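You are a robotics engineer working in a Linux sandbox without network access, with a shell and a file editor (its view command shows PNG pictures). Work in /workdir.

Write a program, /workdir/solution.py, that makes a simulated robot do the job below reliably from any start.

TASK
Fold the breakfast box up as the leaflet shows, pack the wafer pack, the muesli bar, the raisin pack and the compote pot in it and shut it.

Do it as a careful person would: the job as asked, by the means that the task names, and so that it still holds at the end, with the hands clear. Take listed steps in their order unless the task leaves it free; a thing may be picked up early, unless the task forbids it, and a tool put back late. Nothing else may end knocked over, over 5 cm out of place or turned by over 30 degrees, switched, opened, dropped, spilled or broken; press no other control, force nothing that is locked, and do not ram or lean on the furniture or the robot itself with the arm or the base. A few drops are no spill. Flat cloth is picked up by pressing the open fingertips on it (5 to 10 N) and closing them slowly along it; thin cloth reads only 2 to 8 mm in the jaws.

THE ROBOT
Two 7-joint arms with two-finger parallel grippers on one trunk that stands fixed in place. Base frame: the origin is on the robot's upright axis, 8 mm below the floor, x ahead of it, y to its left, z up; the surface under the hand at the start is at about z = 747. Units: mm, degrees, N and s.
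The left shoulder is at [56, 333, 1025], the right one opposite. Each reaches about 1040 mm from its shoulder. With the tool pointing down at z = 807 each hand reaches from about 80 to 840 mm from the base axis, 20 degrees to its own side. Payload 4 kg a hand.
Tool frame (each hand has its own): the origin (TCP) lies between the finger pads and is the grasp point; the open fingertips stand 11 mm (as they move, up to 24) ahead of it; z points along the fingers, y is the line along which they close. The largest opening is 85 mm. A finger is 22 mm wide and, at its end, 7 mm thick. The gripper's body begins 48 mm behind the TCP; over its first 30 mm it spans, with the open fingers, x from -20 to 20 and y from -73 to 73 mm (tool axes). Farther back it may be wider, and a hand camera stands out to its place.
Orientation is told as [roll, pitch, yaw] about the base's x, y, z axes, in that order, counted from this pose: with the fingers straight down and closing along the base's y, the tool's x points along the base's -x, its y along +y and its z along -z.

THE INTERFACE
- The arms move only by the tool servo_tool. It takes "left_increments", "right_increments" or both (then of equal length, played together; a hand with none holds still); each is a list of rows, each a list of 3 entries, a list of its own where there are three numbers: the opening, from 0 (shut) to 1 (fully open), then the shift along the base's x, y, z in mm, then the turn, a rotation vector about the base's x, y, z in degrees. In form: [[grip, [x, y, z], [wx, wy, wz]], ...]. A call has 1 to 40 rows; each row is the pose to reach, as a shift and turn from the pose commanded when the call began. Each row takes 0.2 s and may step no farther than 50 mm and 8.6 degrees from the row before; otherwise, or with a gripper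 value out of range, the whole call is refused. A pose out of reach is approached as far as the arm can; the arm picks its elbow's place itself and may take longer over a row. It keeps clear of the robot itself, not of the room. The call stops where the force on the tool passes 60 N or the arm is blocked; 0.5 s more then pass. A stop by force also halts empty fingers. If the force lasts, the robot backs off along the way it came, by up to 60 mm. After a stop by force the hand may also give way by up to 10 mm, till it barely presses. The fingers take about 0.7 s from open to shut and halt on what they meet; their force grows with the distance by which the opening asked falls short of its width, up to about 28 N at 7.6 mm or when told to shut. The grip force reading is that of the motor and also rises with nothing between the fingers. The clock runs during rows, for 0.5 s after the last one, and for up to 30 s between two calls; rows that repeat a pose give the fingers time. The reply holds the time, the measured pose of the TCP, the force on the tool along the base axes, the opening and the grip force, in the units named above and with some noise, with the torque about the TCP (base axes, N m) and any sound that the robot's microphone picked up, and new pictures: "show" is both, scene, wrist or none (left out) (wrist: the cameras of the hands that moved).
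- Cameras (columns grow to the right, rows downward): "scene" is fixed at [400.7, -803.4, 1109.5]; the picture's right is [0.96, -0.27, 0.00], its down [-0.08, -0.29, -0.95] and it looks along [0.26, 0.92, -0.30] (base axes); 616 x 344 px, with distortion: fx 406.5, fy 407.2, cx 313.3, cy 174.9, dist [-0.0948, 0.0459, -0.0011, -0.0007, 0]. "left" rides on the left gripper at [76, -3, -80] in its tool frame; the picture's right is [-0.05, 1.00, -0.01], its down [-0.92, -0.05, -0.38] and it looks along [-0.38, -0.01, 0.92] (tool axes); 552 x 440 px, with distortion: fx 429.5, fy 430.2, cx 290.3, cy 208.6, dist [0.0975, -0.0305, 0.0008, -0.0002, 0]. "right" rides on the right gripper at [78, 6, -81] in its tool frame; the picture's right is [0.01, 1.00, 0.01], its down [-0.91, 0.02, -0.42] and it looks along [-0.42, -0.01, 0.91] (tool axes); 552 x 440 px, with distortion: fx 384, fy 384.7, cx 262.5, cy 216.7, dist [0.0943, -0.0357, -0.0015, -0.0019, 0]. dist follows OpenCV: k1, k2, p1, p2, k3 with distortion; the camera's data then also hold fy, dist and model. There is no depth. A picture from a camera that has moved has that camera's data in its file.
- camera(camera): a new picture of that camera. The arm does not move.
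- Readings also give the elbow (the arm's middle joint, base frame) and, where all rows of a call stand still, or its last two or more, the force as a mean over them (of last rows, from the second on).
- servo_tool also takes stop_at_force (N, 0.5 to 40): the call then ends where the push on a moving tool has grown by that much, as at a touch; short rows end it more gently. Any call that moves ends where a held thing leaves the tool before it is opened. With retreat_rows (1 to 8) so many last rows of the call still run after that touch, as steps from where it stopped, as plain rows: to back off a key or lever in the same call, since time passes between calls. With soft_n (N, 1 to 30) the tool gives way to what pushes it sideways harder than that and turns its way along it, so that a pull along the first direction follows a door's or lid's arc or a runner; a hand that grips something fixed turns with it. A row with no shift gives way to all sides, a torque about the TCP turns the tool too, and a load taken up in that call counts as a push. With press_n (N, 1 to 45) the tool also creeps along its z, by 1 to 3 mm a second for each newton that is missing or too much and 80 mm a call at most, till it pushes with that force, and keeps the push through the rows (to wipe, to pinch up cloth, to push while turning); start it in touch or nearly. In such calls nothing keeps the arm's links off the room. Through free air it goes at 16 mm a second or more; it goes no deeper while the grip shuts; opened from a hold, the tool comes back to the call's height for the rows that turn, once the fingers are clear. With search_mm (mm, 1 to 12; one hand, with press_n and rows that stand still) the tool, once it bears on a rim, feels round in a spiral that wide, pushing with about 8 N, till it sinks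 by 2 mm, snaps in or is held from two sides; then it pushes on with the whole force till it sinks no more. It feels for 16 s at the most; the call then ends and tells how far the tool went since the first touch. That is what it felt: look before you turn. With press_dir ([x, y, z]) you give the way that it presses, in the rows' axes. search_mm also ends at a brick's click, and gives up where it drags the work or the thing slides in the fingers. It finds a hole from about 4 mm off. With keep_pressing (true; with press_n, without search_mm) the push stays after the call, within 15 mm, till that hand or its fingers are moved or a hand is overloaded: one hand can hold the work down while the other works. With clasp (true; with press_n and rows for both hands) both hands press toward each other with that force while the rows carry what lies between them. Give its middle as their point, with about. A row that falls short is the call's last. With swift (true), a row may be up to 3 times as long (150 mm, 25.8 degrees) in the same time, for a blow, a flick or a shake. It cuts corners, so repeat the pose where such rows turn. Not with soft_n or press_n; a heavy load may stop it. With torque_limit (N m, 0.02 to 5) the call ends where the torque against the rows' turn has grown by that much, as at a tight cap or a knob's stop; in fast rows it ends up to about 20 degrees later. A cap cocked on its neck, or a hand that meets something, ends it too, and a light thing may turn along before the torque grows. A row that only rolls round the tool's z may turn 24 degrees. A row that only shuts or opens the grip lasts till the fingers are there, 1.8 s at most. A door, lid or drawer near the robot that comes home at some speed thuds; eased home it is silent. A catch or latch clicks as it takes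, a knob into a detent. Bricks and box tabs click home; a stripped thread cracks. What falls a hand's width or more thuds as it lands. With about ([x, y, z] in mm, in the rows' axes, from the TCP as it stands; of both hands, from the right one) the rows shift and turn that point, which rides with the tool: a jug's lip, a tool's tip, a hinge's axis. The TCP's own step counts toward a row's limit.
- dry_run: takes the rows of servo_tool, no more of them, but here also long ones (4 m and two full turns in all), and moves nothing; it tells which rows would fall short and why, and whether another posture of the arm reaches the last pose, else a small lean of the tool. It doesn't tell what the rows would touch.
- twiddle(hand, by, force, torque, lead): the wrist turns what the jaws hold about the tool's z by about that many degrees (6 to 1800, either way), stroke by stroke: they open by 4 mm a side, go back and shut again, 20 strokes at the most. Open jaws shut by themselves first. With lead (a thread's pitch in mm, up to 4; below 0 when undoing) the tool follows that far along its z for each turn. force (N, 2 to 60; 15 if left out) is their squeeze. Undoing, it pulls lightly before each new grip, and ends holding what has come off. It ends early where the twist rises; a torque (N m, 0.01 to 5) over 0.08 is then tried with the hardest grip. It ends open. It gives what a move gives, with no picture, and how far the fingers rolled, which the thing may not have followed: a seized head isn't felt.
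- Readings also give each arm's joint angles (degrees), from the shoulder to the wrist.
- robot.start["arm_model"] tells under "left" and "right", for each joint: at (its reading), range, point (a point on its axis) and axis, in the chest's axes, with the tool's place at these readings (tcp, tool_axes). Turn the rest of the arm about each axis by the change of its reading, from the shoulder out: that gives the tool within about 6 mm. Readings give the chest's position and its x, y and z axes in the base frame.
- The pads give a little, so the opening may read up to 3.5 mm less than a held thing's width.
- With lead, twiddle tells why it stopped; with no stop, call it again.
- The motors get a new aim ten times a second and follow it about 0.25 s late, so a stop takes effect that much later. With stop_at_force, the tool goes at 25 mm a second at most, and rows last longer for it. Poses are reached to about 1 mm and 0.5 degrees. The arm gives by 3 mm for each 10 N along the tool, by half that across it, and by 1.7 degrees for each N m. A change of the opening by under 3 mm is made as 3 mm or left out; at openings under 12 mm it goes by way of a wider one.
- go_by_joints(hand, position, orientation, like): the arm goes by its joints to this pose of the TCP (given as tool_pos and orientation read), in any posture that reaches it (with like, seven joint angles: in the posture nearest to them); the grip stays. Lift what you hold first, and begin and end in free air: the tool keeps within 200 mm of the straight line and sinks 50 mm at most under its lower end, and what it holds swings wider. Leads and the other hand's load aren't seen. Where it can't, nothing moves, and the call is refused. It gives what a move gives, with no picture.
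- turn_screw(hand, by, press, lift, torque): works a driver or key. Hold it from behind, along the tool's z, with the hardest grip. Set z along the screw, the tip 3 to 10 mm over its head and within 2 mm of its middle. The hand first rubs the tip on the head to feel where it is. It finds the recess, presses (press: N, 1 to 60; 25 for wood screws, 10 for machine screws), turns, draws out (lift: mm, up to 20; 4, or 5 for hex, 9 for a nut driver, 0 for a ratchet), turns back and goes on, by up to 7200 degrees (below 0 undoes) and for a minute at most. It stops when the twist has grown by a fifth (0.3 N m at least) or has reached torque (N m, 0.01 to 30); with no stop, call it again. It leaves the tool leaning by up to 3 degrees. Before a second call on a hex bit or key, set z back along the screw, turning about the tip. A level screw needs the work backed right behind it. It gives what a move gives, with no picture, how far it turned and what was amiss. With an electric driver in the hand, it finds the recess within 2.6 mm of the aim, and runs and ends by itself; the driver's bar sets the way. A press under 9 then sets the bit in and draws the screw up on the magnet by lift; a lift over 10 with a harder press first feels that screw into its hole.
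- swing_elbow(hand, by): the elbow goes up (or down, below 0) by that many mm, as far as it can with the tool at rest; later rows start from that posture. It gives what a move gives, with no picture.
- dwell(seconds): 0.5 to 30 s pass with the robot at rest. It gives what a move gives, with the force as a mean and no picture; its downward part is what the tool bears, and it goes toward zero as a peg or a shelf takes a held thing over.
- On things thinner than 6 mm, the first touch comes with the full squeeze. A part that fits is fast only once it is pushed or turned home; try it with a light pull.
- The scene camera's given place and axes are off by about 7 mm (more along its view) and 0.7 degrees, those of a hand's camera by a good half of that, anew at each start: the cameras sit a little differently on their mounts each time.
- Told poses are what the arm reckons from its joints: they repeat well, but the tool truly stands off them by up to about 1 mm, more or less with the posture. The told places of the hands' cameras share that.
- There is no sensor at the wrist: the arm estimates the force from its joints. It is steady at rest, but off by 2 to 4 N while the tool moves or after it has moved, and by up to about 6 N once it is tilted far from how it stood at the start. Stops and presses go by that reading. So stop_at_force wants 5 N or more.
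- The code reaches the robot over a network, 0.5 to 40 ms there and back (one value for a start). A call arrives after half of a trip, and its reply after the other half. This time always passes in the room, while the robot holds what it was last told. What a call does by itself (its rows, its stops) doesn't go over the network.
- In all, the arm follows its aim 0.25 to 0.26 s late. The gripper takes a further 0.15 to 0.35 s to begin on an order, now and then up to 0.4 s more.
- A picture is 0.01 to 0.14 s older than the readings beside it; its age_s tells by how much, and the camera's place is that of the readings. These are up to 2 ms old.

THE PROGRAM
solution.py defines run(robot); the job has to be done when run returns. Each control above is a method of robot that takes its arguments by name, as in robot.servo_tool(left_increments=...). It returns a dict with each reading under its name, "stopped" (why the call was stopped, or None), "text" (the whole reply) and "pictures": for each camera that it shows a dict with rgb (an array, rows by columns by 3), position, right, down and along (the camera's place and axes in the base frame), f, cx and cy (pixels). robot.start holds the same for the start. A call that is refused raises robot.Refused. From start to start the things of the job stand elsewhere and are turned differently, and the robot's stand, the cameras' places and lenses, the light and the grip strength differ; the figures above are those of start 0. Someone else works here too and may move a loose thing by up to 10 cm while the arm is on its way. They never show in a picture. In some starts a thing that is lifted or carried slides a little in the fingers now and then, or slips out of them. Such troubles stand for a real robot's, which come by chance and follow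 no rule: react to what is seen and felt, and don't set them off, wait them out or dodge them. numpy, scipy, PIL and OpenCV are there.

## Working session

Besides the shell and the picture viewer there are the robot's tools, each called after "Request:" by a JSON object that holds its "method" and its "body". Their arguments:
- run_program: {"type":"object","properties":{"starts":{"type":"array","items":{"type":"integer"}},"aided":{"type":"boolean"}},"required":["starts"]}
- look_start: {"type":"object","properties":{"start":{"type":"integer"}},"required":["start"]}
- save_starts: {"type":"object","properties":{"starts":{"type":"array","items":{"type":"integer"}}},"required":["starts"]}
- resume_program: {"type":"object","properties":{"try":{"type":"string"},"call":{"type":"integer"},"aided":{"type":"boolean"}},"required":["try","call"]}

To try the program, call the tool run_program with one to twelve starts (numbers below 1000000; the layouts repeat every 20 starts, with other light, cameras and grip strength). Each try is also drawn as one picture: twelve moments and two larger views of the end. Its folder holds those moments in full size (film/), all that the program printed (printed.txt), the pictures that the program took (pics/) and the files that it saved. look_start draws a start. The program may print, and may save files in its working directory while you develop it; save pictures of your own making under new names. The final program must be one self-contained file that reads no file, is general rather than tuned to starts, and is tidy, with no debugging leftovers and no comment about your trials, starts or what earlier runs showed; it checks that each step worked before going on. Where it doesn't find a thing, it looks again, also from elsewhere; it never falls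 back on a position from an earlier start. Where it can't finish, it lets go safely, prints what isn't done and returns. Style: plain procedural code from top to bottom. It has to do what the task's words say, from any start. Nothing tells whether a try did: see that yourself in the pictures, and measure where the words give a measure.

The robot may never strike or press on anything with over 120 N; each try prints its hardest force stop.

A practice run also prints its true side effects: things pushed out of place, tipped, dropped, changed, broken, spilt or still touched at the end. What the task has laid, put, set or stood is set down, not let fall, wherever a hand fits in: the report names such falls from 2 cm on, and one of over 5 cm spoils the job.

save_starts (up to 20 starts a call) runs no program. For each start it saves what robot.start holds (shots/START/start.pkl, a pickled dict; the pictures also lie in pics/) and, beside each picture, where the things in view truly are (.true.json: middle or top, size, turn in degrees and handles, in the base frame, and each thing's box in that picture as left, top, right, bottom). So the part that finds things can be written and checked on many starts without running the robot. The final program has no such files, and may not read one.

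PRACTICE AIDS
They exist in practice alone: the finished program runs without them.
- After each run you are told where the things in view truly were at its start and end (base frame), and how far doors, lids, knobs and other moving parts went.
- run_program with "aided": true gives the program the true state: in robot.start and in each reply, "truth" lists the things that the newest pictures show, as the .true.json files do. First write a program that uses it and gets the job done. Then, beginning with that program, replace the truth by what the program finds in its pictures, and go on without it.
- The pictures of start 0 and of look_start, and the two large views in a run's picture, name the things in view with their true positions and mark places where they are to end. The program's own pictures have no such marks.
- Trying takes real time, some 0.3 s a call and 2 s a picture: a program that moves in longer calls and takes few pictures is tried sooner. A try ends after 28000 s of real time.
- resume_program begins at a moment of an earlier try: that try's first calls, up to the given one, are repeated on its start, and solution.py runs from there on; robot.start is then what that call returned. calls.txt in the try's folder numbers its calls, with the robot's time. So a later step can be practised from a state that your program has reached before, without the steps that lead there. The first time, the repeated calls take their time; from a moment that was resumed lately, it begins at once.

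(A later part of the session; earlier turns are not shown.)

```bash
cd /workdir && sed -n 1,135p solution.py
```

```text
import itertools
import re

import numpy as np
import cv2
from scipy.spatial.transform import Rotation as Rot

HANDS = ("left", "right")
DOWN = np.diag([-1.0, 1.0, -1.0])
JOINT_GIVE = 1e-6 * np.array([0.9, 0.85, 1.6, 1.35, 2.7, 2.5, 2.5])  # rad for each N mm
WRIST = 309.0  # from the wrist's centre to the TCP
U, V, W = np.eye(3)

# The blank in the box frame: panel -> (parent, the way out from its crease, the crease's place that way, outline).
# The base's own angle is that by which the whole box is rocked back.
PANELS = {
    "base": (None, V, -86.6, [(-96.5, -86.6), (96.5, -86.6), (96.5, 86.6), (-96.5, 86.6)]),
    "front wall": ("base", V, 86.6, [(-96.5, 86.6), (96.5, 86.6), (96.5, 139.6), (-96.5, 139.6)]),
    "wall top": ("front wall", V, 139.6, [(-92.5, 139.6), (92.5, 139.6), (92.5, 146.4), (-92.5, 146.4)]),
    "inner wall": ("wall top", V, 146.4, [(-92.5, 146.4), (92.5, 146.4), (90.7, 196.9), (-90.7, 196.9)]),
    "back wall": ("base", -V, 86.6, [(-96.5, -86.6), (96.5, -86.6), (96.5, -139.6), (-96.5, -139.6)]),
    "lid": ("back wall", -V, 139.6, [(-92.1, -139.6), (92.1, -139.6), (92.1, -302.6), (-92.1, -302.6)]),
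    "flap": ("lid", -V, 302.6, [(-88, -302.6), (88, -302.6), (75.7, -347.4), (-75.7, -347.4)]),
}
SIDES = {1: "far", -1: "near"}
ENDS = {1: "front", -1: "back"}
for s_, side_ in SIDES.items():
    PANELS[side_ + " side"] = ("base", s_ * U, 96.5, [(s_ * u_, v_) for u_, v_ in ((96.5, -83.2), (149.5, -83.2), (149.5, 83.2), (96.5, 83.2))])
    PANELS[side_ + " tab"] = ("inner wall", V, 196.9, [(s_ * u_, v_) for u_, v_ in ((35, 196.9), (70, 196.9), (69, 199.9), (36, 199.9))])
    PANELS[side_ + " wing"] = ("lid", s_ * U, 92.1, [(s_ * u_, v_) for u_, v_ in (
        (92.1, -145), (105, -150), (117, -160), (128, -176), (137.5, -195), (137.5, -278), (92.1, -296))])
    for t_, end_ in ENDS.items():
        PANELS[f"{side_} {end_} ear"] = (side_ + " side", t_ * V, 83.2, [(s_ * u_, t_ * v_) for u_, v_ in (
            (99, 83.2), (99, 143.1), (137.7, 143.1), (147.7, 123), (147.7, 83.2))])

# Food: name -> (usual length, width, height; hue of its colour against the table's tint, in degrees).
FOOD = {
    "wafer pack": ((101, 45.3, 22.5), 180),
    "muesli bar": ((105.5, 32.2, 18), 42),
    "compote pot": ((52.5, 52.5, 24), -33),
    "raisin pack": ((62, 42.1, 20.5), -69),
}
WAFERS, BAR, POT, RAISINS = FOOD
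FLOOR = 3.0  # the card's thickness
MAP_CORNER, MAP_HALF, MAP_CELL = np.array([100.0, -760.0]), np.array([520.0, 760.0]), 2.0
S = {}


def unit(v):
    v = np.asarray(v, float)
    return v / np.linalg.norm(v)


def rot(axis, degrees):
    return Rot.from_rotvec(unit(axis) * np.radians(degrees)).as_matrix()


def told_pose(reply, hand):
    axes = Rot.from_euler("xyz", reply[hand + "_orientation"], degrees=True).as_matrix() @ DOWN
    return np.array(reply[hand + "_tool_pos"], float), axes


def begin(robot):
    S.update(robot=robot, start=robot.start, last=robot.start, cmd={}, fix={h: np.zeros(6) for h in HANDS},
             grey={}, brown={}, angles={}, locked=[], food={}, held=None, table=742.0)
    for h in HANDS:
        S["cmd"][h] = (*told_pose(robot.start, h), min(85.0, robot.start[h + "_opening"]))


def resync(hand):
    S["cmd"][hand] = (*told_pose(S["last"], hand), S["cmd"][hand][2])


def between(a, b, t):
    turn = Rot.from_matrix(b[1] @ a[1].T).as_rotvec()
    return a[0] + (b[0] - a[0]) * t, Rot.from_rotvec(turn * t).as_matrix() @ a[1], a[2] + (b[2] - a[2]) * t


def split_up(paths, step, turn):
    """For each hand the rows from its commanded pose along its path, none longer than step (mm) or turn (degrees)."""
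    rows, at = {h: [] for h in paths}, S["cmd"]
    for k in range(max(len(p) for p in paths.values())):
        to = {h: p[min(k, len(p) - 1)] for h, p in paths.items()}
        n = 1
        for h in paths:
            angle = np.degrees(Rot.from_matrix(to[h][1] @ at[h][1].T).magnitude())
            n = max(n, int(np.ceil(np.linalg.norm(to[h][0] - at[h][0]) / step - 1e-6)), int(np.ceil(angle / turn - 1e-6)))
        for h in paths:
            rows[h] += [between(at[h], to[h], (i + 1) / n) for i in range(n)]
        at = to
    return rows


def move(paths, step=30.0, turn=7.0, hold=0, carrying=False, **options):
    """paths: hand -> (tcp, axes, opening mm), or a list of them; lists of equal length are played together.
    It goes on past rows that are out of reach and, unless carrying, past card that slides out of the fingers."""
    rows = split_up({h: (p if isinstance(p, list) else [p]) for h, p in paths.items()}, step, turn)
    rows = {h: r + r[-1:] * hold for h, r in rows.items()}
    for _ in range(12):
        call = {}
        for h in rows:
            p0, r0, _ = S["cmd"][h]
            call[h + "_increments"] = [
                [float(np.clip(g / 85.0, 0, 1)), (p - p0).tolist(), np.degrees(Rot.from_matrix(r @ r0.T).as_rotvec()).tolist()]
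                for p, r, g in rows[h][:40]]
        reply = S["last"] = S["robot"].servo_tool(**call, **options)
        short = re.findall(r"(left|right) hand out of reach.*?row (\d+)", reply["text"])
        ends = re.findall(r"row (\d+)", reply["stopped"])[:1] if reply["stopped"] else [row for _, row in short]
        done = max(map(int, ends), default=1 if reply["stopped"] else 40)
        S["cmd"].update({h: rows[h][:done][-1] for h in rows})
        for h in HANDS if reply["stopped"] else [h for h, _ in short]:
            resync(h)
        if reply["stopped"] and (carrying or "left the tool" not in reply["stopped"]):
            break
        rows = split_up({h: r[done - bool(reply["stopped"]):] for h, r in rows.items()}, step, turn)
        if not any(rows.values()):
            break
    return reply


def wait(seconds):
    S["last"] = S["robot"].dwell(seconds=seconds)
    return S["last"]


def tool_axes(z, x):
    z = unit(z)
    x = unit(np.asarray(x, float) - z * np.dot(x, z))
    return np.column_stack([x, np.cross(z, x), z])


def tip_reach(opening):
    """How far the fingertips stand ahead of the TCP."""
    return 11.0 - 44.0 + np.sqrt(57.5 ** 2 - (37.0 - (85.0 - opening) / 2) ** 2)
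```

```bash
cd /workdir && sed -n 1068,1430p solution.py
```

```text
# ---------------------------------------------------------------- folding

def look_at_box(end, v, *crease):
    """The hand of that end looks at the box about v, and the box frame is set anew. Gives the picture.
    crease: a panel that was just bent, with the least and the most angle that it may stand at."""
    hand = S[ENDS[end]]

    def fits():
        for searches in ((14, 6), (6, 3)):
            if crease:
                measure(pic, *crease)
            elif "base" in S["angles"]:
                measure(pic, "base", 0, angles["base"] + 8)
            share = fit_box([pic], searches=searches)
        return share > 0.6 - 0.05 * attempt

    if "far side" in S["angles"] and "far side" not in S["locked"]:
        S["angles"]["far side"] = min(S["angles"]["far side"], 76)  # seen edge-on, its sag would pass for a shift of the box
    for attempt in range(5):
        z = lean(end * (20, 8)[attempt % 2]) + 0.15 * U
        travel(hand, looking(hand, world([0, v, 20]), 400 + 25 * attempt, tips_at([0, 0, 0], z)[1]), 130)
        pic, box, angles = take(hand), S["box"], dict(S["angles"])
        if fits():
            return pic
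        set_box(*box)
        S["angles"] = dict(angles)
        search_box([pic], box[2] + np.arange(-45, 46, 3))
        if np.linalg.norm(S["box"][:2] - box[:2]) > 200 or not fits():
            set_box(*box)
            S["angles"] = angles
    raise RuntimeError("the box was lost from sight")


def angle_of(name, least, most, end, v):
    look_at_box(end, v, name, least, most)
    return S["angles"][name]


def on_lid(angle):
    return tips_at(-86.6 * V + rot(U, -angle) @ [0, -113.4, 12], lean(20))


def rock_back():
    """The front hand presses the raised lid down to the table; the light tray tips up as it goes."""
    travel(S["front"], on_lid(78), 150)
    move({S["front"]: [on_lid(a) for a in np.linspace(65, 0, 6)]}, step=10)
    S["angles"].update({"base": 44, "back wall": 0, "lid": 0})


def hold(end, v, force, tilt=25):
    """The hand of that end pins the card to the table at v; the other hand then sees where it lies."""
    hand, z = S[ENDS[end]], lean(end * tilt)
    for _ in range(3):
        if v < -140:
            rock_back()
        spot, above = world([0, v, 0]), tips_at([0, v, 12], z)
        travel(hand, above, 130, step=30)
        pressed = forced(hand, tips_at([0, v, 2.5], z), -force * W)
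        S["pinning"], S["hold"] = (hand, pressed, above), (end, v, force, tilt)
        stopped = move({hand: [tips_at([0, v, 3], z), pressed]}, step=8)["stopped"]
        move({hand: S["cmd"][hand]}, hold=3, press_n=force, press_dir=[0, 0, -1], keep_pressing=True)
        look_at_box(-end, v - 60 * end)
        if not stopped and np.linalg.norm(world([0, v, 0]) - spot) < 10:
            return
        lift_off(120)
        look_at_box(-end, v - 60 * end)
    raise RuntimeError("the box couldn't be held down")


def lift_off(by):
    hand, pressed, above = S.pop("pinning")
    S["cmd"][hand] = pressed
    move({hand: raised(above, 8)}, step=15)
    true_up(hand)
    if by > 50 and "base" in S["angles"]:
        move({hand: [on_lid(a) for a in np.linspace(13, 65, 5)]}, step=10)
        S["angles"].update({"base": 31, "back wall": 31, "lid": 13})
    else:
        move({hand: raised(above, by)})


def keep_hold():
    """Pins the card anew if the holding hand has been knocked off it."""
    if S["last"][S["pinning"][0] + "_contact_force"][2] < 15:
        lift_off(110)
        look_at_box(*S["hold"][:2])
        hold(*S["hold"])


def unhold(end, v):
    lift_off(110)
    look_at_box(end, v + 60 * end)


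def mind_table_edge(point, margin):
    """The fingers can't get hold of a cut edge that lies just inside the table's edge; so the pinning hand first shifts the box."""
    lip = (world(point) - S["edge"][0]) @ S["edge"][1] - 4
    if abs(lip) < margin:
        end, v, _, tilt = S["hold"]
        hand, by = S[ENDS[end]], np.copysign(margin + 4, lip) - lip
        way = (0, 2.5, -20 * W), (by, 2.5, np.copysign(8, by) * U - 20 * W), (by, 2.5, -20 * W), (by, 12, 0 * W)
        lift_off(8)
        move({hand: [forced(hand, tips_at([u, v, w], lean(end * tilt)), force) for u, w, force in way]}, step=4)
        set_box(*(S["box"] + by * S["axes"] @ U))
        hold(*S["hold"])


def raise_edge(hand, hinge, out, along, radius, x, push, lift, rest=0.0, shut=True):
    """Lifts a flat panel by its cut edge: two fingertips press on that edge and step down it in turn as it rises."""
    def at(finger, angle, below, n, up, rise, ahead, opening=36, off=0):
        closing = unit(along * 42 + W * rise - out * ahead)
        facing = unit((out - closing * (out @ closing)) * [1, 1, 0])
        facing = unit(facing - closing * (facing @ closing))
        z = np.cross(closing, facing)
        edge = hinge + (radius + off) * np.cos(np.radians(angle)) * out + (radius * np.sin(np.radians(angle)) - below) * W
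        middle = edge + 21 * finger * along + 11 * facing - closing * finger * (opening / 2 + 3)
        return forced(hand, tips_at(middle, -z * np.sign(z[2]), facing * np.sign(facing @ x), opening), up * W - n * out)

    step = np.degrees(np.arcsin(7 / radius))
    if rest < step:
        travel(hand, at(1, 0, -8, 0, 0, -1, 5, off=10), 115, step=30)
        move({hand: [at(1, 0, 0, 0, -3, -1, 5, off=8), at(1, 0, 0.5, 0, -4, -1, 5), at(1, 0, 0.5, push, -4, -1, 5)]}, step=5)
        move({hand: [at(1, step, 0, push, lift / 2, 7, 5), at(1, step, 0, push, lift / 2, 7, 0),
                     at(-1, step, 7, 0.8 * push, lift / 2, 7, -5)]}, step=4, turn=3)
    else:
        travel(hand, at(-1, min(rest, 40), 7, 0, 0, 7, -5, off=20), 115, step=30)
    arc = [(a, k) for a, k in ((14, 1), (22, 1), (30, 0.7), (38, 0.35), (47, 0)) if a > min(rest, 40)]
    move({hand: [at(-1, a, 7, 0.7 * push, lift, 7 * k, -5 * k, 36 * k if shut else 36) for a, k in arc]}, step=radius / 7)


def crease(end, name, middle, along, x, wanted, seconds):
    """Raises a panel and bends it on so far that it springs back to about the wanted angle."""
    hand, (_, out, place, outline) = S[ENDS[end]], PANELS[name]
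    radius = (np.array(outline) @ out[:2]).max() - place
    hinge, top, rest = out * place + middle, wanted / 0.72 + 31, 0.0

    def at(angle, force, r=radius - 10):
        turn = rot(np.cross(out, W), angle)
        point = hinge - 34 * along + 1.5 * W + turn @ (r * out - 1.5 * W)
        return forced(hand, corner_at(point, -out, 0.17 * along - W, x), force * turn @ W)

    for attempt in range(4):
        keep_hold()
        if rest < 8:
            mind_table_edge(hinge + radius * out + 21 * along, 8 + 4 * attempt)
        raise_edge(hand, hinge, out, along, radius, x, 15, 3, rest)
        move({hand: [at(a, 6) for a in np.linspace(60, top, 6)]}, step=12)
        wait(seconds)
        clear = at(0.4 * top, 0, radius + 5)
        move({hand: [at(a, 0) for a in np.linspace(top - 20, 0.5 * top, 4)] + [clear, raised(clear, 50)]}, step=20)
        S["angles"].update({ear: -13 for ear, (parent, *_) in PANELS.items() if parent == name})
        rest = angle_of(name, 0, wanted + 14, end, hinge[1] + 45 * end)
        if rest > wanted - 8:
            return
        top += min(wanted - rest, 8) * (rest > wanted / 2)
    raise RuntimeError(f"the {name} of the box wouldn't stay up")


def fold_ear(end, side):
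    """The finger starts low and rises as it goes round: the side wall mustn't tip in, or the ear's corner jams on the floor."""
    hand, name, z = S[ENDS[end]], f"{SIDES[side]} {ENDS[end]} ear", lean(8 * end)

    def at(angle, gap=0):
        turn = rot(np.cross(side * U, W), 90) @ rot(np.cross(end * V, W), angle)
        face, hinge = turn @ W, [side * 97, end * 83.2, np.interp(angle, [0, 90], [11, 27])]
        point = hinge + turn @ (np.interp(angle, [50, 100], [48, 40]) * end * V)
        return tips_at(point - face * (1.5 + gap + 11 * abs(face[0]) + 10 * abs(face[1])), z)

    for _ in range(3):
        keep_hold()
        travel(hand, at(-60, 8), 120, step=30)
        if move({hand: [at(a) for a in np.linspace(-45, 155, 14)]}, step=15, stop_at_force=16)["stopped"]:
            move({hand: [at(10, 8), raised(at(10, 8), 75)]}, step=20)
        else:
            wait(3)
            move({hand: [at(135), at(110, 8), raised(at(110, 8), 65)]}, step=20)
        if angle_of(name, -30, 110, end, 60 * end) > 65:
            S["locked"].append(name)
            return
    raise RuntimeError(f"the {name} of the box wouldn't stay in")


def fold_sides_and_ears():
    hold(-1, -15, 42)
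    crease(1, "far side", 6 * V, -V, U, 88, 4)
    unhold(-1, -15)
    hold(1, 15, 42)
    crease(-1, "near side", -6 * V, V, U, 88, 4)
    lift_off(8)
    hold(1, 45, 35)
    fold_ear(-1, 1)
    fold_ear(-1, -1)
    unhold(1, 45)
    hold(-1, -68, 38, 32)
    fold_ear(1, -1)
    fold_ear(1, 1)


def right_sides():
    hand = S["front"]
    for side in SIDES:
        way = [forced(hand, corner_at([side * u, 55, w], -side * U, lean(10)), -side * n * U)
               for u, w, n in ((120, 40, 0), (97, 40, 4), (110, 42, 0), (110, 95, 0))]
        travel(hand, way[0], 125, step=30)
        move({hand: way[1:] + [tips_at([0, 110, 100], lean(10))]})


def raise_front_wall():
    """Bends the front wall up against the ears; it springs about half way back."""
    hand, rest = S["front"], 0.0

    def at(angle, radius):
        return corner_at(86.6 * V + rot(U, angle) @ (radius * V), -V, x=V, opening=36)

    for _ in range(4):
        keep_hold()
        raise_edge(hand, 86.6 * V, V, U, 109.7, V, 12, 1.5, rest, shut=False)
        move({hand: [at(54, 100), at(68, 96), at(84, 92), at(99, 92)]}, step=15, hold=2)
        move({hand: [at(84, 92), at(60, 98), at(36, 150)]}, step=20)
        rest = angle_of("front wall", 0, 60, 1, 50)
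        if rest > 30:
            return
    raise RuntimeError("the front wall couldn't be raised")


def roll_front_wall():
    """Creases the wall's top in the fork of the fingers, stands the wall up, rolls it over the ears and pinches the tabs home."""
    hand = S["front"]

    def outer(v, w, tilt, opening, force=(0, 0, 0)):
        return jaws_at(1, v, w, tilt, opening, force, finger=1)

    def behind_wall(angle, tilt, opening):
        turn = rot(U, angle)
        return outer(*([0, 86.6, 1.5] + turn @ [0, 47, 0] + 1.5 * turn[2, 1] * V)[1:], tilt, opening, 5 * turn @ W)

    def astride(radius, opening):
        return jaws_at(1, *(86.6 * V + rot(U, S["angles"]["front wall"]) @ (radius * V))[1:], 40, opening)

    travel(hand, astride(135, 50), 150)
    move({hand: [astride(90, 50), astride(52, 30), outer(128.5, 30.5, 40, 6)]}, step=12, hold=3)
    move({hand: [jaws_at(1, 131, 28, 20, 6), jaws_at(1, 135, 24, 0, 6), jaws_at(1, 138, 14, -40, 6, (0, 2, -6))]}, step=15)
    wait(3)
    move({hand: [jaws_at(1, 140, 26, 15, 6), jaws_at(1, 146, 28, 25, 45), outer(150, 10, 45, 85)]}, step=15)
    move({hand: [behind_wall(a, tilt, 85) for a, tilt in ((10, 45), (30, 52), (50, 60), (70, 66), (88, 66))]}, step=12)
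    move({hand: [behind_wall(89, 68, opening) for opening in range(82, 45, -4)]}, hold=1)
    move({hand: [outer(89, 47, 40, 47, (0, -2, -3)), outer(89, 45, 15, 46, -8 * W), outer(89, 42, 0, 44, -8 * W)]}, turn=5)
    for w, opening in ((29, 37), (22, 26), (3, 27)):
        move({hand: outer(88.5, w, 0, opening, -opening / 6 * W)}, step=4, hold=1)
    move({hand: [outer(88.5, 3, 0, 18, -4 * W), jaws_at(1, 83.2, 3, 0, 0, -4 * W)]}, step=3, hold=2)
    for w, push in ((3, 9), (10, 9), (12, 16), (12, 22)):  # tabs that drag on the floor come free as the hand eases up
        pinched = move({hand: jaws_at(1, 83.2, w, 0, 0, (0, push, -6))}, step=2, hold=4)[hand + "_opening"]
        if pinched < 11:
            break
    move({hand: [jaws_at(1, 83.2, 3, 0, 0), jaws_at(1, 83.2, 8, 0, 30)]}, hold=4)
    move({hand: [jaws_at(1, 83.2, 75, 0, 30), jaws_at(1, 82, 70, 0, 0)]}, hold=3)
    move({hand: [jaws_at(1, 82, 57, 0, 0), jaws_at(1, 82, 56, 0, 0, -20 * W)]}, step=4)
    move({hand: jaws_at(1, 82, 110, 0, 0)})
    if not 6 < pinched < 12:
        raise RuntimeError("the front wall's tabs didn't go into their slots")
    for name in ("front wall", "wall top", "inner wall", "far side", "near side", "far front ear", "near front ear"):
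        S["angles"][name] = 89.7
        S["locked"].append(name)


def fold_front_wall():
    right_sides()
    raise_front_wall()
    roll_front_wall()
    look_at_box(1, 40)
    unhold(-1, -68)


def on_front_wall(tilt, opening, w=36):
    """The jaws astride the front wall, with the box rocked back by tilt or, below 0, tipped forward."""
    pivot = -87 * np.sign(tilt) * V
    return jaws_at(1, *(pivot + rot(U, tilt) @ ([0, 83, w] - pivot))[1:], -tilt, opening)


def take_front_wall():
    hand = S["front"]
    for _ in range(3):
        tilt = S["angles"].get("base", 0)
        travel(hand, on_front_wall(tilt, 36, 80), 130)
        if 6 < move({hand: [on_front_wall(tilt, 36), on_front_wall(tilt, 0)]}, step=15, hold=4)[hand + "_opening"] < 13:
            return
        leave_front_wall()
        look_at_box(1, -40)
    raise RuntimeError("the front wall couldn't be grasped")


def leave_front_wall():
    pose = S["cmd"][S["front"]]
    move({S["front"]: raised(pose, 0, 30)}, hold=4)
    move({S["front"]: raised(pose, 75, 30)})


def tilt_box(start, goal):
    move({S["front"]: [on_front_wall(tilt, 0) for tilt in np.linspace(start, goal, 5)[1:]]}, step=12)


def push_back_wall_up():
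    """Gets under the lid while the front hand tips the box; then stands the back wall up with one finger, while the other bears the lid."""
    hand = S["back"]
    tilt_box(0, -15)
    move({hand: [jaws_at(-1, -395, 150, 60, 0), jaws_at(-1, -370, 35, 68, 0), jaws_at(-1, -315, 35, 68, 0)]}, step=25)
    tilt_box(-15, 0)
    move({hand: [jaws_at(-1, *(-86.6 * V - rot(U, -a) @ (r * V))[1:], 68, 0) for a, r in ((18, 232), (32, 230), (45, 205), (55, 150))]}, step=20)
    move({hand: [jaws_at(-1, -135, 112, 72, 80, finger=-1), jaws_at(-1, -88.1, 38, 72, 80, 6 * V, finger=1)]}, step=8)
    wait(5)
    move({hand: [jaws_at(-1, -150, 38, 72, 80, finger=1), jaws_at(-1, -260, 38, 72, 40, finger=1)]}, step=20)
    move({hand: [jaws_at(-1, -330, 70, 65, 40), jaws_at(-1, -360, 270, 30, 85)]})


def lid_is_up():
    S["locked"] = [name for name in S["locked"] if name not in ("back wall", "lid")]
    S["angles"].update({"back wall": 40, "lid": 20})
    angle = angle_of("back wall", 0, 70, 1, -40)
    S["locked"] += ["back wall", "lid"]
    return angle + S["angles"]["lid"] > 35


def raise_lid():
    for _ in range(3):
        take_front_wall()
        look_at_box(-1, -60)
        push_back_wall_up()
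        leave_front_wall()
        if lid_is_up():
            return
    raise RuntimeError("the lid wouldn't stay up")


def stand_on_base():
    for _ in range(4):
        if S["angles"]["base"] < 12:
            del S["angles"]["base"]
            return
        take_front_wall()
        tilt_box(S["angles"]["base"], 0)
        leave_front_wall()
        look_at_box(1, -40)
    raise RuntimeError("the box wouldn't stand on its base")


def fold_wings_and_flap():
    """Rocks the box back onto its lid, so that the table backs these folds, and afterward stands it on its base again."""
    hold(1, -200, 42, 20)
    crease(-1, "flap", 0 * U, U, -V, 50, 0.5)
    for side in SIDES.values():
        crease(-1, side + " wing", -236 * V, V, U, 96, 4)
    S["locked"] += ["flap", "far wing", "near wing"]
    stand_back(S["back"])
    unhold(1, -100)
    stand_on_base()
    if not lid_is_up():
        raise_lid()


# ---------------------------------------------------------------- packing and shutting

def see_packed(name):
```

```bash
cd /workdir && python3 - <<'E'
import cv2,numpy as np
d='runs/082_start323/pics/'
N=['288_left','308_left','330_left','370_right','377_left','379_left','383_right','396_left','400_right','413_left','418_right','431_left']
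T=[]
for n in N:
    im=cv2.resize(cv2.imread(d+n+'.png'),(368,293),interpolation=cv2.INTER_AREA); cv2.putText(im,n,(3,15),0,.55,(0,255,255),2); T.append(im)
cv2.imwrite('tmp/a.png',np.vstack([np.hstack(T[i:i+4]) for i in range(0,12,4)]))
E
ls runs/082_start323 runs/082_start323/film; cat runs/082_start323/printed.txt; sed -n 1430,1630p solution.py
```

```text
runs/082_start323:
calls.txt
film
film.png
pics
printed.txt
solution.py

runs/082_start323/film:
00_0s.png
01_28s.png
02_67s.png
03_101s.png
04_142s.png
05_176s.png
06_243s.png
07_305s.png
08_426s.png
09_529s.png
10_689s.png
11_761s.png
Stopped: the lid wouldn't stay up. Not done: folding the lid's wings and flap, packing the food, shutting the box.
def see_packed(name):
    """The food's corners in the box frame, as the front hand sees them; None if it isn't in the box where it was put."""
    pic = look_at_box(1, 0)
    place, fit = fit_food([pic], name, S["food"][name], 30, FLOOR)
    if fit < 0.6 or np.abs(in_box([*place[:2], 0])[:2]).max() > 85:
        return None
    S["food"][name] = place
    return in_box(food_corners(name, place))


def shove(name, side):
    """Pushes a long pack toward that side wall, leaving room for the lid's wing. Gives how far from the middle it then begins."""
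    hand, width = S["front"], S["food"][name][4]
    for attempt in range(5):
        corners = see_packed(name)
        if corners is None:
            break
        inner, v = (corners[:, 0] * side).min(), corners[:, 1].mean()
        if inner > 73 - width - attempt:
            return inner
        way = [corner_at([side * u, v, w], side * U, opening=40) for u, w in ((inner - 6, 9), (79 - width, 9), (74 - width, 10), (74 - width, 70))]
        travel(hand, way[0], 120, step=30)
        move({hand: way[1:3]}, step=6)
        move({hand: way[3]})
        S["food"][name][:2] = world([side * (76 - width / 2), v, 0])[:2]
    raise RuntimeError(f"the {name} couldn't be pushed aside in the box")


def draw_box_to(place):
    look_at_box(1, 0)
    take_front_wall()
    set_box(*place)
    move({S["front"]: jaws_at(1, 83, 36, 0, 0)}, step=8, turn=2)
    leave_front_wall()
    look_at_box(1, 0)
    stand_back(S["front"])


def draw_aside(name):
    """Draws a food a little way off what it lies against, with the fingers open and the hand leaning. False if they don't fit."""
    hand, pose = choose_grasp(name, False, (8, -8, 16, -16))
    if hand is None:
        return False
    pass_over(hand, raised(pose, 70))
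    move({hand: pose}, step=5, stop_at_force=6)
    tcp, axes, opening = S["cmd"][hand]
    away = unit(axes[:, 1] * [1, 1, 0] * -axes[2, 1])
    move({hand: [(tcp + k * away + w * W, axes, opening) for k, w in ((28, 0), (24, 0), (24, 70))]}, step=8)
    find_food(name)
    return True


def fetch(name):
    """Brings a food to where the fingers can take it upright; if need be, the box is drawn off it meanwhile. False if it can't be got at."""
    home, (u, v, _) = S["box"], in_box([*S["food"][name][:2], 0])
    away = S["axes"] @ (-20 * np.sign(u) * U if abs(v) < 87 else -50 * np.sign(v) * V)
    freed = park(name) or draw_aside(name)
    if not freed and max(abs(u), abs(v)) > 90:
        for k in range(1, 5):
            if not freed:
                draw_box_to(home + k * away)
                freed = park(name)
        draw_box_to(home)
    look_at_box(1, 0)
    return freed


def pack(name, u, face, along):
    """Sets the food in the box at u, its length that way, and its outer face at v = face (0: in the middle)."""
    for attempt in range(9):
        stand_back(*HANDS)
        taken = pick_up(name, True)
        if taken is None:
            if fetch(name):
                continue
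            break
        hand, grasp = taken
        goal, x = [u, face - np.sign(face) * S["food"][name][4] / 2, 0], S["axes"] @ along
        stands = set_down(name, hand, grasp, world(goal), np.degrees(np.arctan2(x[1], x[0])), FLOOR)
        put_by(hand)
        stand_back(hand)
        corners = see_packed(name)
        if corners is None:
            lid_is_up()
            find_food(name)
        elif stands and np.linalg.norm((corners.mean(0) - goal)[:2]) < 14 + attempt:
            return
    if see_packed(name) is None:
        raise RuntimeError(f"the {name} couldn't be set in the box")


def pack_food():
    """The long packs go along the side walls, and the small things in the lane between them."""
    for name, side in ((WAFERS, -1), (BAR, 1)):
        pack(name, side * (53 - S["food"][name][4] / 2), 0, V)
        shove(name, side)
    lane = (shove(BAR, 1) - shove(WAFERS, -1)) / 2
    pack(RAISINS, lane, -69, U)
    pack(POT, lane, 44, U)
    for name in FOOD:
        if see_packed(name) is None:
            raise RuntimeError(f"the {name} isn't to be seen in the box")


def tuck_lid_in():
    """The back hand bends the lid over between its two fingers, while the front hand steadies the box and then tucks the flap in.
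    Tells whether the lid was felt to go right down."""
    front, back = S["front"], S["back"]

    def finger(v, w, force=(0, 0, 0)):
        return forced(front, corner_at([0, v, w], -V, lean(42)), force)

    def bending(angle, force=(0, 6, -2)):
        above = 16.5 + 1.5 * np.tan(np.radians(angle / 2))
        return jaws_at(-1, -88.1, 38, 90 - angle + np.degrees(np.arcsin(above * np.sin(np.radians(angle)) / 80)), 80, force, finger=1)

    move({front: [finger(110, 100), finger(100, 30), finger(88.6, 30)]})
    move({back: [jaws_at(-1, -340, 250, 30, 80), jaws_at(-1, -330, 80, 65, 80), jaws_at(-1, -260, 38, 72, 80, finger=1)]})
    move({back: jaws_at(-1, -125, 38, 72, 80, finger=1)}, step=20)
    move({back: jaws_at(-1, -88.1, 38, 72, 80, 6 * V, finger=1)}, step=8)
    move({back: [bending(a) for a in (30, 45, 60)]}, turn=4)
    move({front: [finger(115, 40), finger(115, 125), finger(88, 118)]}, step=20)
    move({front: [finger(82, 100, -2 * V), finger(76, 84, -4 * V), finger(67, 72, -6 * V)], back: [bending(a) for a in (62, 66, 70)]}, step=6)
    move({front: finger(71, 59, -7 * V), back: bending(79, (0, 7, -6))}, step=4)
    move({front: [finger(90, 62), finger(95, 105), finger(55, 105)]}, step=15)
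    move({front: finger(62, 56, -8 * W), back: bending(88)}, step=6)
    short = told_pose(wait(5), front)[0][2] - finger(62, 56)[0][2]
    move({front: finger(70, 120), back: jaws_at(-1, -130, 100, 14, 80, finger=1)}, step=10)
    stand_back(back)
    return short < 2


def stands_out(pic):
    """The share of a strip round the box's outline that shows card, where it has the table behind it."""
    mask = draw_solids(pic["light"].shape, [project(pic, world(c)) for c in folded(S["angles"]).values()])
    strip = (cv2.dilate(mask, np.ones((19, 19))) - cv2.dilate(mask, np.ones((9, 9)))) * pic["open"] > 0.9
    counted = over_table(pic, np.argwhere(strip)[:, ::-1])
    return (card_map(pic)[strip][counted] > 0.6).sum() / max(counted.sum(), 1)


def is_shut():
    """Whether no card shows past the outline of a shut box, seen from the front and from the back."""
    S["angles"].update({"back wall": 88, "lid": 92, "flap": 88, "far back ear": 90, "near back ear": 90})
    S["locked"] = list(PANELS)
    pic = look_at_box(1, 0)
    stand_back(S["front"])
    return max(stands_out(pic), stands_out(look_from_behind(0, 50))) < 0.04


def shut_lid():
    if not lid_is_up():
        raise_lid()
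    for _ in range(4):
        pressed_home = tuck_lid_in()
        wait(10)
        if is_shut() and pressed_home:
            return
    raise RuntimeError("the lid wouldn't stay shut")


# ---------------------------------------------------------------- the job

STEPS = [
    (survey, "finding the box and the food"),
    (make_room, "making room"),
    (slide_blank, "drawing the box into reach"),
    (fold_sides_and_ears, "folding the sides and their ears"),
    (fold_front_wall, "folding and locking the front wall"),
    (raise_lid, "raising the back wall and the lid"),
    (fold_wings_and_flap, "folding the lid's wings and flap"),
    (pack_food, "packing the food"),
    (shut_lid, "shutting the box"),
]


def let_go():
    if S["held"]:
        put_by(S["held"])
    if "pinning" in S:
        lift_off(110)
    for hand in HANDS:
        release(hand)
    stand_back(*HANDS)


def run(robot):
    begin(robot)
    for number, (step, _) in enumerate(STEPS):
        try:
            step()
        except (RuntimeError, robot.Refused) as trouble:
            print(f"Stopped: {trouble}. Not done: {', '.join(what for _, what in STEPS[number:])}.")
            let_go()
            return
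    print("The box is folded, packed and shut.")
```

View /workdir/tmp/a.png

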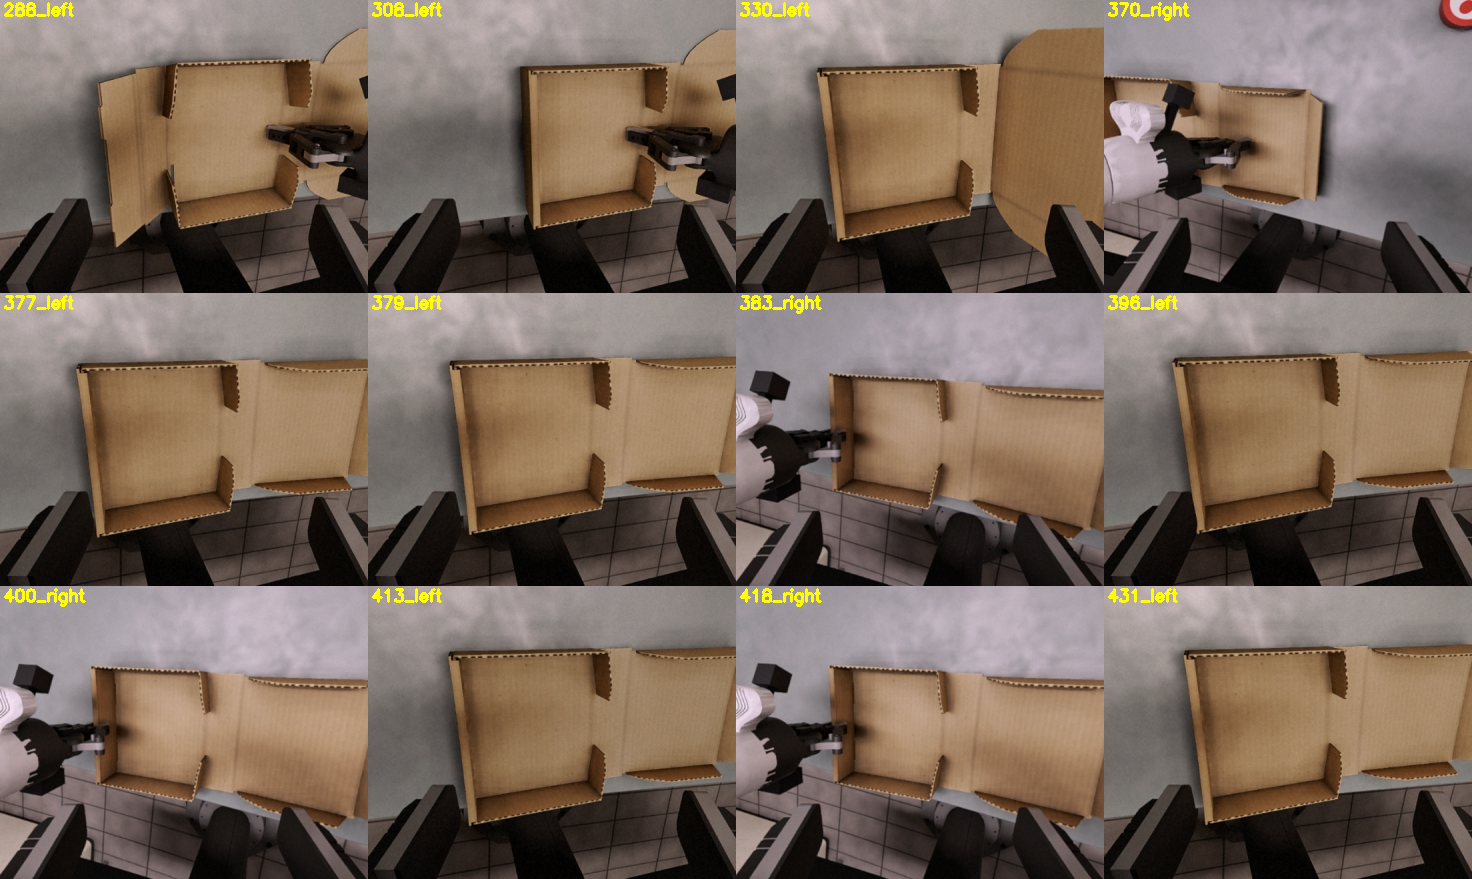

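```bash
cd /workdir && cat dev/shim.py; cat R; cat dev/ed.py; cat F; ls dev
```

```text
import pickle, base64, zlib, sys, types, traceback, time
SHORT={'right side':'Rs','left side':'Ls','right front ear':'Rfe','left front ear':'Lfe','right back ear':'Rbe','left back ear':'Lbe','front wall':'Fw','wall top':'Top','inner wall':'In','back wall':'Bw','lid':'Lid','right lid wing':'Rw','left lid wing':'Lw','lid flap':'Fl'}
D={'calls':0,'truth':{},'shown':{}}
def note(s): open('log.txt','a').write(s+'\n')
def r1(x): return np.round(np.asarray(x,float),1).tolist()
def flat_truth(reply):
    t=reply.get('truth',[])
    return t.get('things',t) if isinstance(t,dict) else t
def true_name(n):
    far,near=('left','right') if S['front']=='left' else ('right','left')
    return 'breakfast box '+n.replace('far',far).replace('near',near).replace('wing','lid wing').replace('flap','lid flap')
def where():
    f=sys._getframe(2); out=[]
    while f and f.f_code.co_name!='run':
        if not f.f_code.co_name.startswith(('_','<')) and f.f_code.co_name not in('move','take','travel','call','fits','angle_of'): out.append(f'{f.f_code.co_name}:{f.f_lineno-f.f_code.co_firstlineno}')
        f=f.f_back
    return '<'.join(out[:2])
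def changes(T):
    s=''
    for n,k in SHORT.items():
        t=T.get('breakfast box '+n)
        if t and abs(t['now']-D['shown'].get(k,0))>1.5: s+=f" {k}={t['now']:.0f}"; D['shown'][k]=t['now']
    b=T.get('breakfast box')
    if b and 'box' in S: s+=f" box{r1(in_box(b['centre'])-[0,0,1.5])} {(b['yaw']-S['box'][2])%360-180:.1f}"+(f" tilt{b['tilt']}" if b.get('tilt') else '')
    return s
def _wrap(robot):
    ns=types.SimpleNamespace(start=robot.start,Refused=robot.Refused)
    for name in ('servo_tool','camera','dry_run','go_by_joints','dwell','swing_elbow'):
        def call(_n=name,**kw):
            r=getattr(robot,_n)(**kw); D['calls']+=1
            if _n=='servo_tool' and 'left the tool' in (r['stopped'] or ''): note('!h '+where()+' '+r['stopped'][:200])
            if _n=='go_by_joints': note(f"j {where()} c{D['calls']} {kw['hand']} {S['last'][kw['hand']+'_joint angles']} > {r[kw['hand']+'_joint angles']} {r['stopped']}")
            if _n=='camera':
                D['new']={t['name']:t for t in flat_truth(r)}; D['truth'].update(D['new'])
            return r
        setattr(ns,name,call)
    return ns
_move,_take,_fit_box,_fit_food=move,take,fit_box,fit_food
def move(paths,**k):
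    r=_move(paths,**k); w=where(); s=f"m {w} c{D['calls']} t={r['time']:.0f}"
    if 'box' in S:
        for h in paths:
            p,a=told_pose(r,h); s+=f" {h[0]}{r1(in_box(p+a[:,2]*tip_reach(min(85,r[h+'_opening']))))} F{np.round(np.array(r[h+'_contact_force'])@S['axes']).astype(int).tolist()} o{r[h+'_opening']} g{r[h+'_grip_force']:.0f}"
    if WATCH and any(x in w for x in WATCH):
        T={}
        for c in ('scene',*paths): S['robot'].camera(camera=c); T.update(D['new'])
        s+=changes(T)
    note(s)
    for l in r['text'].split('\n'):
        if 'reach' in l or 'stopped in' in l or 'heard' in l: note(f'!! {w} '+l[:170])
    return r
def take(camera):
    if D.get('aided'):
        for c in ('scene',*HANDS):
            if c!=camera and 'look_at_box' in where() and EXTRA: S['robot'].camera(camera=c)
    p=_take(camera)
    if EXTRA and 'look_at_box' in where():
        for n in PANELS:
            t=D['truth'].get(true_name(n),{}).get('now')
            if t is not None and (abs(t)>2 or n in S['angles']): S['angles'][n]=t
    with open('takes.pkl','ab') as f:
        pickle.dump(dict(call=D['calls'],where=where(),camera=camera,truth=dict(D['truth']),new=list(D['new']),last={k:v for k,v in S['last'].items() if k not in('pictures','truth','text','arm_model')},
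            pic={k:v for k,v in p.items() if k in('f','fy','cx','cy','dist','told')},png=cv2.imencode('.png',p['rgb'])[1],S={k:S[k] for k in ('box','table','angles','locked','fix','grey','brown','food') if k in S}),f)
    return p
def fit_box(pics,*a,**k):
    q=_fit_box(pics,*a,**k)
    if k.get('searches')!=(14,6): note(f"b {where()} c{D['calls']} q={q:.2f} {r1(S['box'])}"+changes(D['truth']))
    return q
def fit_food(pics,name,*a,**k):
    pl,q=_fit_food(pics,name,*a,**k); t=D['truth'].get(name)
    if pl is not None and (q>.5 or 'spot' not in where()): note(f"f {where()} c{D['calls']} {name[:6]} q={q:.2f} {np.round(pl[:5]).astype(int).tolist()} uv{r1(in_box([*pl[:2],0])[:2])}"+(f" err {r1(pl[:2]-t['centre'][:2])} w{pl[4]-t['size'][1]:.1f}" if t else ''))
    return pl,q
_angle_of=angle_of
def angle_of(name,*a):
    v=_angle_of(name,*a); t=D['truth'].get(true_name(name),{}).get('now')
    note(f"a {where()} c{D['calls']} {name} {v:.0f} true {t}"); return v
_measure=measure
def measure(pic,name,*a):
    v=_measure(pic,name,*a)
    if name=='lid': note(f"a {where()} lid {v}")
    return v
_stands_out=stands_out
def stands_out(pic):
    v=_stands_out(pic); note(f"s {pic['camera']} out {v:.3f}"); return v
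def run(robot):
    robot=_wrap(robot); begin(robot); first=0; D['aided']='truth' in robot.start
    D['truth'].update({t['name']:t for t in flat_truth(robot.start)})
    steps=[f if callable(f) else f[0] for f in STEPS]
    if RESUME:
        st=pickle.loads(zlib.decompress(base64.b64decode(RESUME[1]))); D['calls']=st.pop('calls'); S.update(st); names=[f.__name__ for f in steps]; first=names.index(RESUME[0])+1 if RESUME[0] in names else 0
        set_box(*S['box'])
        if S.pop('stale',0): [resync(h) for h in HANDS]
    for f in steps[first:]:
        try: f()
        except Exception as e:
            note('XX '+f.__name__+' '+(repr(e) if isinstance(e,RuntimeError) else traceback.format_exc()[-700:])); return
        S['last']=robot.dwell(seconds=0.5)
        st={k:v for k,v in S.items() if k not in('robot','last')}; st['calls']=D['calls']
        st['start']={**S['start'],'pictures':{c:{k:v for k,v in p.items() if k!='rgb'} for c,p in S['start']['pictures'].items()}}
        open(f'state_{f.__name__}.pkl','wb').write(zlib.compress(pickle.dumps(st)))
        note(f"== {f.__name__} c{D['calls']} t={S['last']['time']:.0f}")
        if f.__name__==UNTIL: break
#!/usr/bin/env python3
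# R [run] : short report of each try
import sys,glob,re,os,pickle,numpy as np
r=sys.argv[1] if len(sys.argv)>1 else sorted(os.listdir('/workdir/runs'))[-1].split('_')[0]
for d in sorted(glob.glob(f'/workdir/runs/{r}*'),key=lambda s:[int(x) for x in re.findall(r'\d+',s)]):
    L=open(d+'/log.txt').read().split('\n'); s=os.path.basename(d)+' '+([l for l in L if l.startswith('==')] or [''])[-1][3:]
    last={}
    for l in L:
        m=re.match(r'f see_packed\S* c\d+ (\w+) +q=([\d.]+) .*uv\[(.*?), (.*?)\]',l)
        if m: last[m[1]]=f"{m[1][0]}({float(m[3]):.0f},{float(m[4]):.0f})"
    s+=' '+' '.join(last.values())+' picks%d finds%d'%(sum(l.startswith('m pick_up:21') or l.startswith('m pick_up:22') for l in L),sum(l.startswith('m stand_back:3<find_food') for l in L))
    s+=' minq%.2f'%min(float(x) for l in L if l.startswith('b look') for x in re.findall(r'q=([\d.]+)',l))
    s+=' A '+','.join(re.findall(r' (-?[\d.]+)(?: true.*)?$',l)[0] for l in L if l.startswith('a '))
    s+=' shutq'+str(max([x for l in L if l.startswith('f shut') for x in re.findall(r'q=(-?[\d.]+)',l)],default=''))
    print(s)
    for l in L:
        if l.startswith('XX') or l.startswith('!!') and not re.search('feel_table|click, click',l):
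            print('   ',re.sub(r'; the commanded.*|approached as far as the arm can: row \d+ |\(1 is at the shoulder\)|on the tool changed by as much as was asked','',l)[:150])
import re
def sub(f,a,b):
    p=f'/workdir/dev/{f}.py'; s=open(p).read(); assert s.count(a)==1,(f,a,s.count(a)); open(p,'w').write(s.replace(a,b))
def put(f,text,before=None):
    """replace (or insert before) whole top-level functions"""
    p=f'/workdir/dev/{f}.py'; s=open(p).read()
    for part in re.split(r'\n\n\n(?=def )',text.strip('\n')):
        name=re.match(r'def (\w+)',part).group(1)
        m=re.search(r'^def '+name+r'\(.*?(?=\n\n\n|\n?\Z)',s,re.S|re.M)
        if m: s=s[:m.start()]+part+s[m.end():]
        elif before: i=s.index('def '+before+'('); s=s[:i]+part+'\n\n\n'+s[i:]
        else: s=s.rstrip('\n')+'\n\n\n'+part+'\n'
    open(p,'w').write(s)
def drop(f,name):
    p=f'/workdir/dev/{f}.py'; s=open(p).read(); s,n=re.subn(r'^def '+name+r'\(.*?(\n\n\n|\n?\Z)','',s,1,re.S|re.M); assert n; open(p,'w').write(s)
#!/usr/bin/env python3
import re,sys
s='\n\n\n'.join(open(f'/workdir/dev/{f}.py').read() for f in ['core','see','j1','j2'])
for n in sys.argv[1:]: print(re.search(r'^def '+n+r'\(.*?(?=\n\n\n|\n?\Z)',s,re.S|re.M).group(0)+'\n')
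core.py
e1.py
e2.py
e3.py
e4.py
e5.py
ed.py
ev2.py
ev_spots.py
fitk.py
harness.py
j1.py
j2.py
lab.py
lab2.py
off.py
s1.py
see.py
sh.py
shim.py
t_meas.py
x1.py
xp.py
xs.py
```

```bash
cd /workdir && python3 - <<'E'
import cv2,numpy as np
d='runs/082_start323/film/'
T=[cv2.imread(d+n) for n in ['09_529s.png','10_689s.png','11_761s.png']]
print([t.shape for t in T])
h,w=T[0].shape[:2]
T=[cv2.resize(t[int(.2*h):int(.75*h),int(.4*w):int(.8*w)],None,fx=2,fy=2,interpolation=cv2.INTER_CUBIC) for t in T]
cv2.imwrite('tmp/a.png',np.hstack(T))
E
```

```text
[(400, 640, 3), (400, 640, 3), (400, 640, 3)]
```

View /workdir/tmp/a.png

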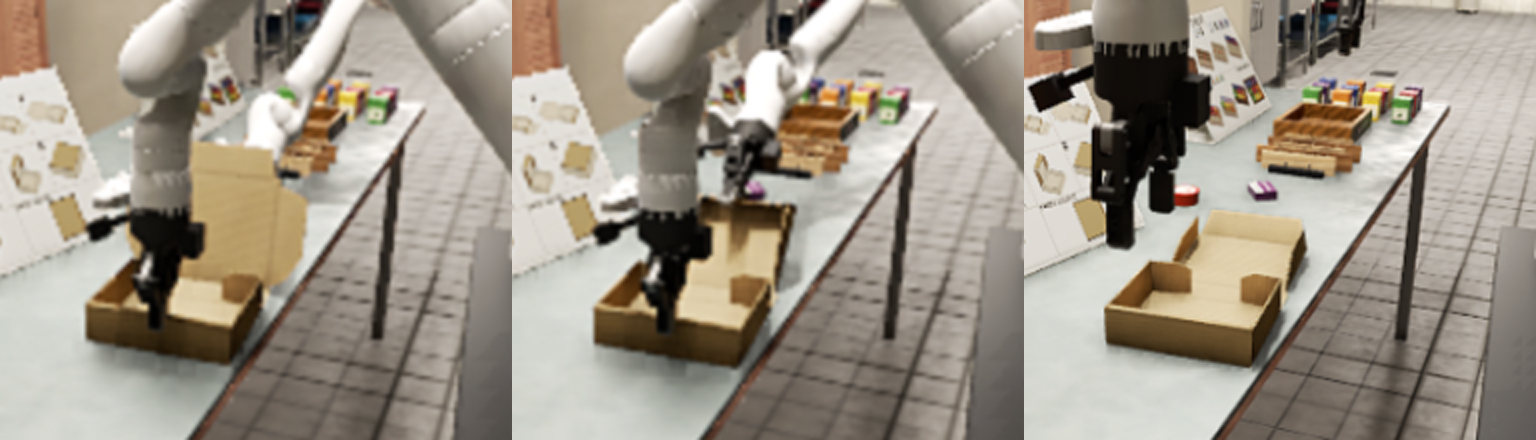

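```bash
cd /workdir && ./M -u fold_wings_and_flap
```

```text
(no output)
```

Request:
{"method": "run_program", "body": {"starts": [323], "aided": true}}

```text
start 323: the program ran to its end; ended at 633 s after 332 calls; force stops 0; side effects: none; picture: runs/083_start323/film.png
truly, at the start (base frame, mm): breakfast box middle [610.0, 12.0, 738.0], turned 175.0 degrees; wafer pack middle [527.0, 334.0, 747.0], turned 56.0 degrees; breakfast box inside top [610.0, 10.0, 739.0], turned 175.0 degrees; muesli bar middle [707.0, 378.0, 746.0], turned -127.0 degrees; raisin pack middle [609.0, -487.0, 746.0], turned 120.0 degrees; compote pot middle [736.0, -391.0, 749.0], turned 65.0 degrees; breakfast box right front ear middle [498.0, 135.0, 738.0], turned to -0.0 degrees (shut 90.0, open 0.0); breakfast box inner wall middle [626.0, 183.0, 738.0], turned to -0.0 degrees (shut 90.0, open 0.0); breakfast box wall top middle [623.0, 154.0, 738.0], turned to -0.0 degrees (shut 90.0, open 0.0); breakfast box front wall middle [621.0, 124.0, 738.0], turned to -0.0 degrees (shut 90.0, open 0.0); breakfast box right side middle [487.0, 23.0, 738.0], turned to 0.0 degrees (shut 90.0, open 0.0); breakfast box right lid wing middle [477.0, -201.0, 738.0], turned to 0.0 degrees (shut 90.0, open 0.0); breakfast box lid middle [589.0, -209.0, 738.0], turned to 0.0 degrees (shut 90.0, open 0.0); breakfast box right back ear middle [477.0, -89.0, 738.0], turned to 0.0 degrees (shut 90.0, open 0.0); breakfast box back wall middle [599.0, -101.0, 738.0], turned to -0.0 degrees (shut 90.0, open 0.0); breakfast box lid flap middle [579.0, -312.0, 738.0], turned to 0.0 degrees (shut 90.0, open 0.0)
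truly, at the end (base frame, mm): breakfast box middle [537.0, 86.0, 738.0], turned -179.0 degrees; wafer pack middle [525.0, 486.0, 747.0], turned 0.0 degrees; breakfast box inside top [537.0, 84.0, 739.0], turned -179.0 degrees; muesli bar middle [702.0, 480.0, 746.0], turned -180.0 degrees; raisin pack middle [609.0, -487.0, 746.0], turned 120.0 degrees; compote pot middle [736.0, -391.0, 749.0], turned 65.0 degrees; breakfast box wall top middle [536.0, 170.0, 791.0], turned to 87.8 degrees (shut 90.0, open 0.0); breakfast box left side middle [634.0, 87.0, 765.0], turned to 89.4 degrees (shut 90.0, open 0.0); breakfast box inner wall middle [536.0, 166.0, 765.0], turned to 91.4 degrees (shut 90.0, open 0.0); breakfast box front wall middle [536.0, 173.0, 765.0], turned to 89.5 degrees (shut 90.0, open 0.0); breakfast box left lid wing middle [628.0, -87.0, 841.0], turned to 98.9 degrees (shut 90.0, open 0.0); breakfast box left back ear middle [606.0, 1.0, 765.0], turned to 84.0 degrees (shut 90.0, open 0.0); breakfast box right side middle [440.0, 85.0, 765.0], turned to 89.1 degrees (shut 90.0, open 0.0); breakfast box lid flap middle [540.0, -150.0, 908.0], turned to 52.8 degrees (shut 90.0, open 0.0); breakfast box lid middle [539.0, -101.0, 825.0], turned to 19.5 degrees (shut 90.0, open 0.0); breakfast box right back ear middle [470.0, -1.0, 765.0], turned to 83.4 degrees (shut 90.0, open 0.0)
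truly, parts that move: breakfast box right front ear turns from 90 (shut) to 0 (open) degrees: -0 at the start, -29.7 to 146.4 on the way, 89.6 at the end; breakfast box inner wall turns from 90 (shut) to 0 (open) degrees: -0 at the start, -0 to 109.8 on the way, 91.4 at the end; breakfast box wall top turns from 90 (shut) to 0 (open) degrees: -0 at the start, -0.1 to 104.6 on the way, 87.8 at the end; breakfast box front wall turns from 90 (shut) to 0 (open) degrees: -0 at the start, -0 to 91 on the way, 89.5 at the end; breakfast box right side turns from 90 (shut) to 0 (open) degrees: 0 at the start, 0 to 147.4 on the way, 89.1 at the end; breakfast box right lid wing turns from 90 (shut) to 0 (open) degrees: 0 at the start, 0 to 164.9 on the way, 95.6 at the end; breakfast box lid turns from 90 (shut) to 0 (open) degrees: 0 at the start, -1.1 to 44.1 on the way, 19.5 at the end; breakfast box right back ear turns from 90 (shut) to 0 (open) degrees: 0 at the start, -29.7 to 146.4 on the way, 83.4 at the end
```

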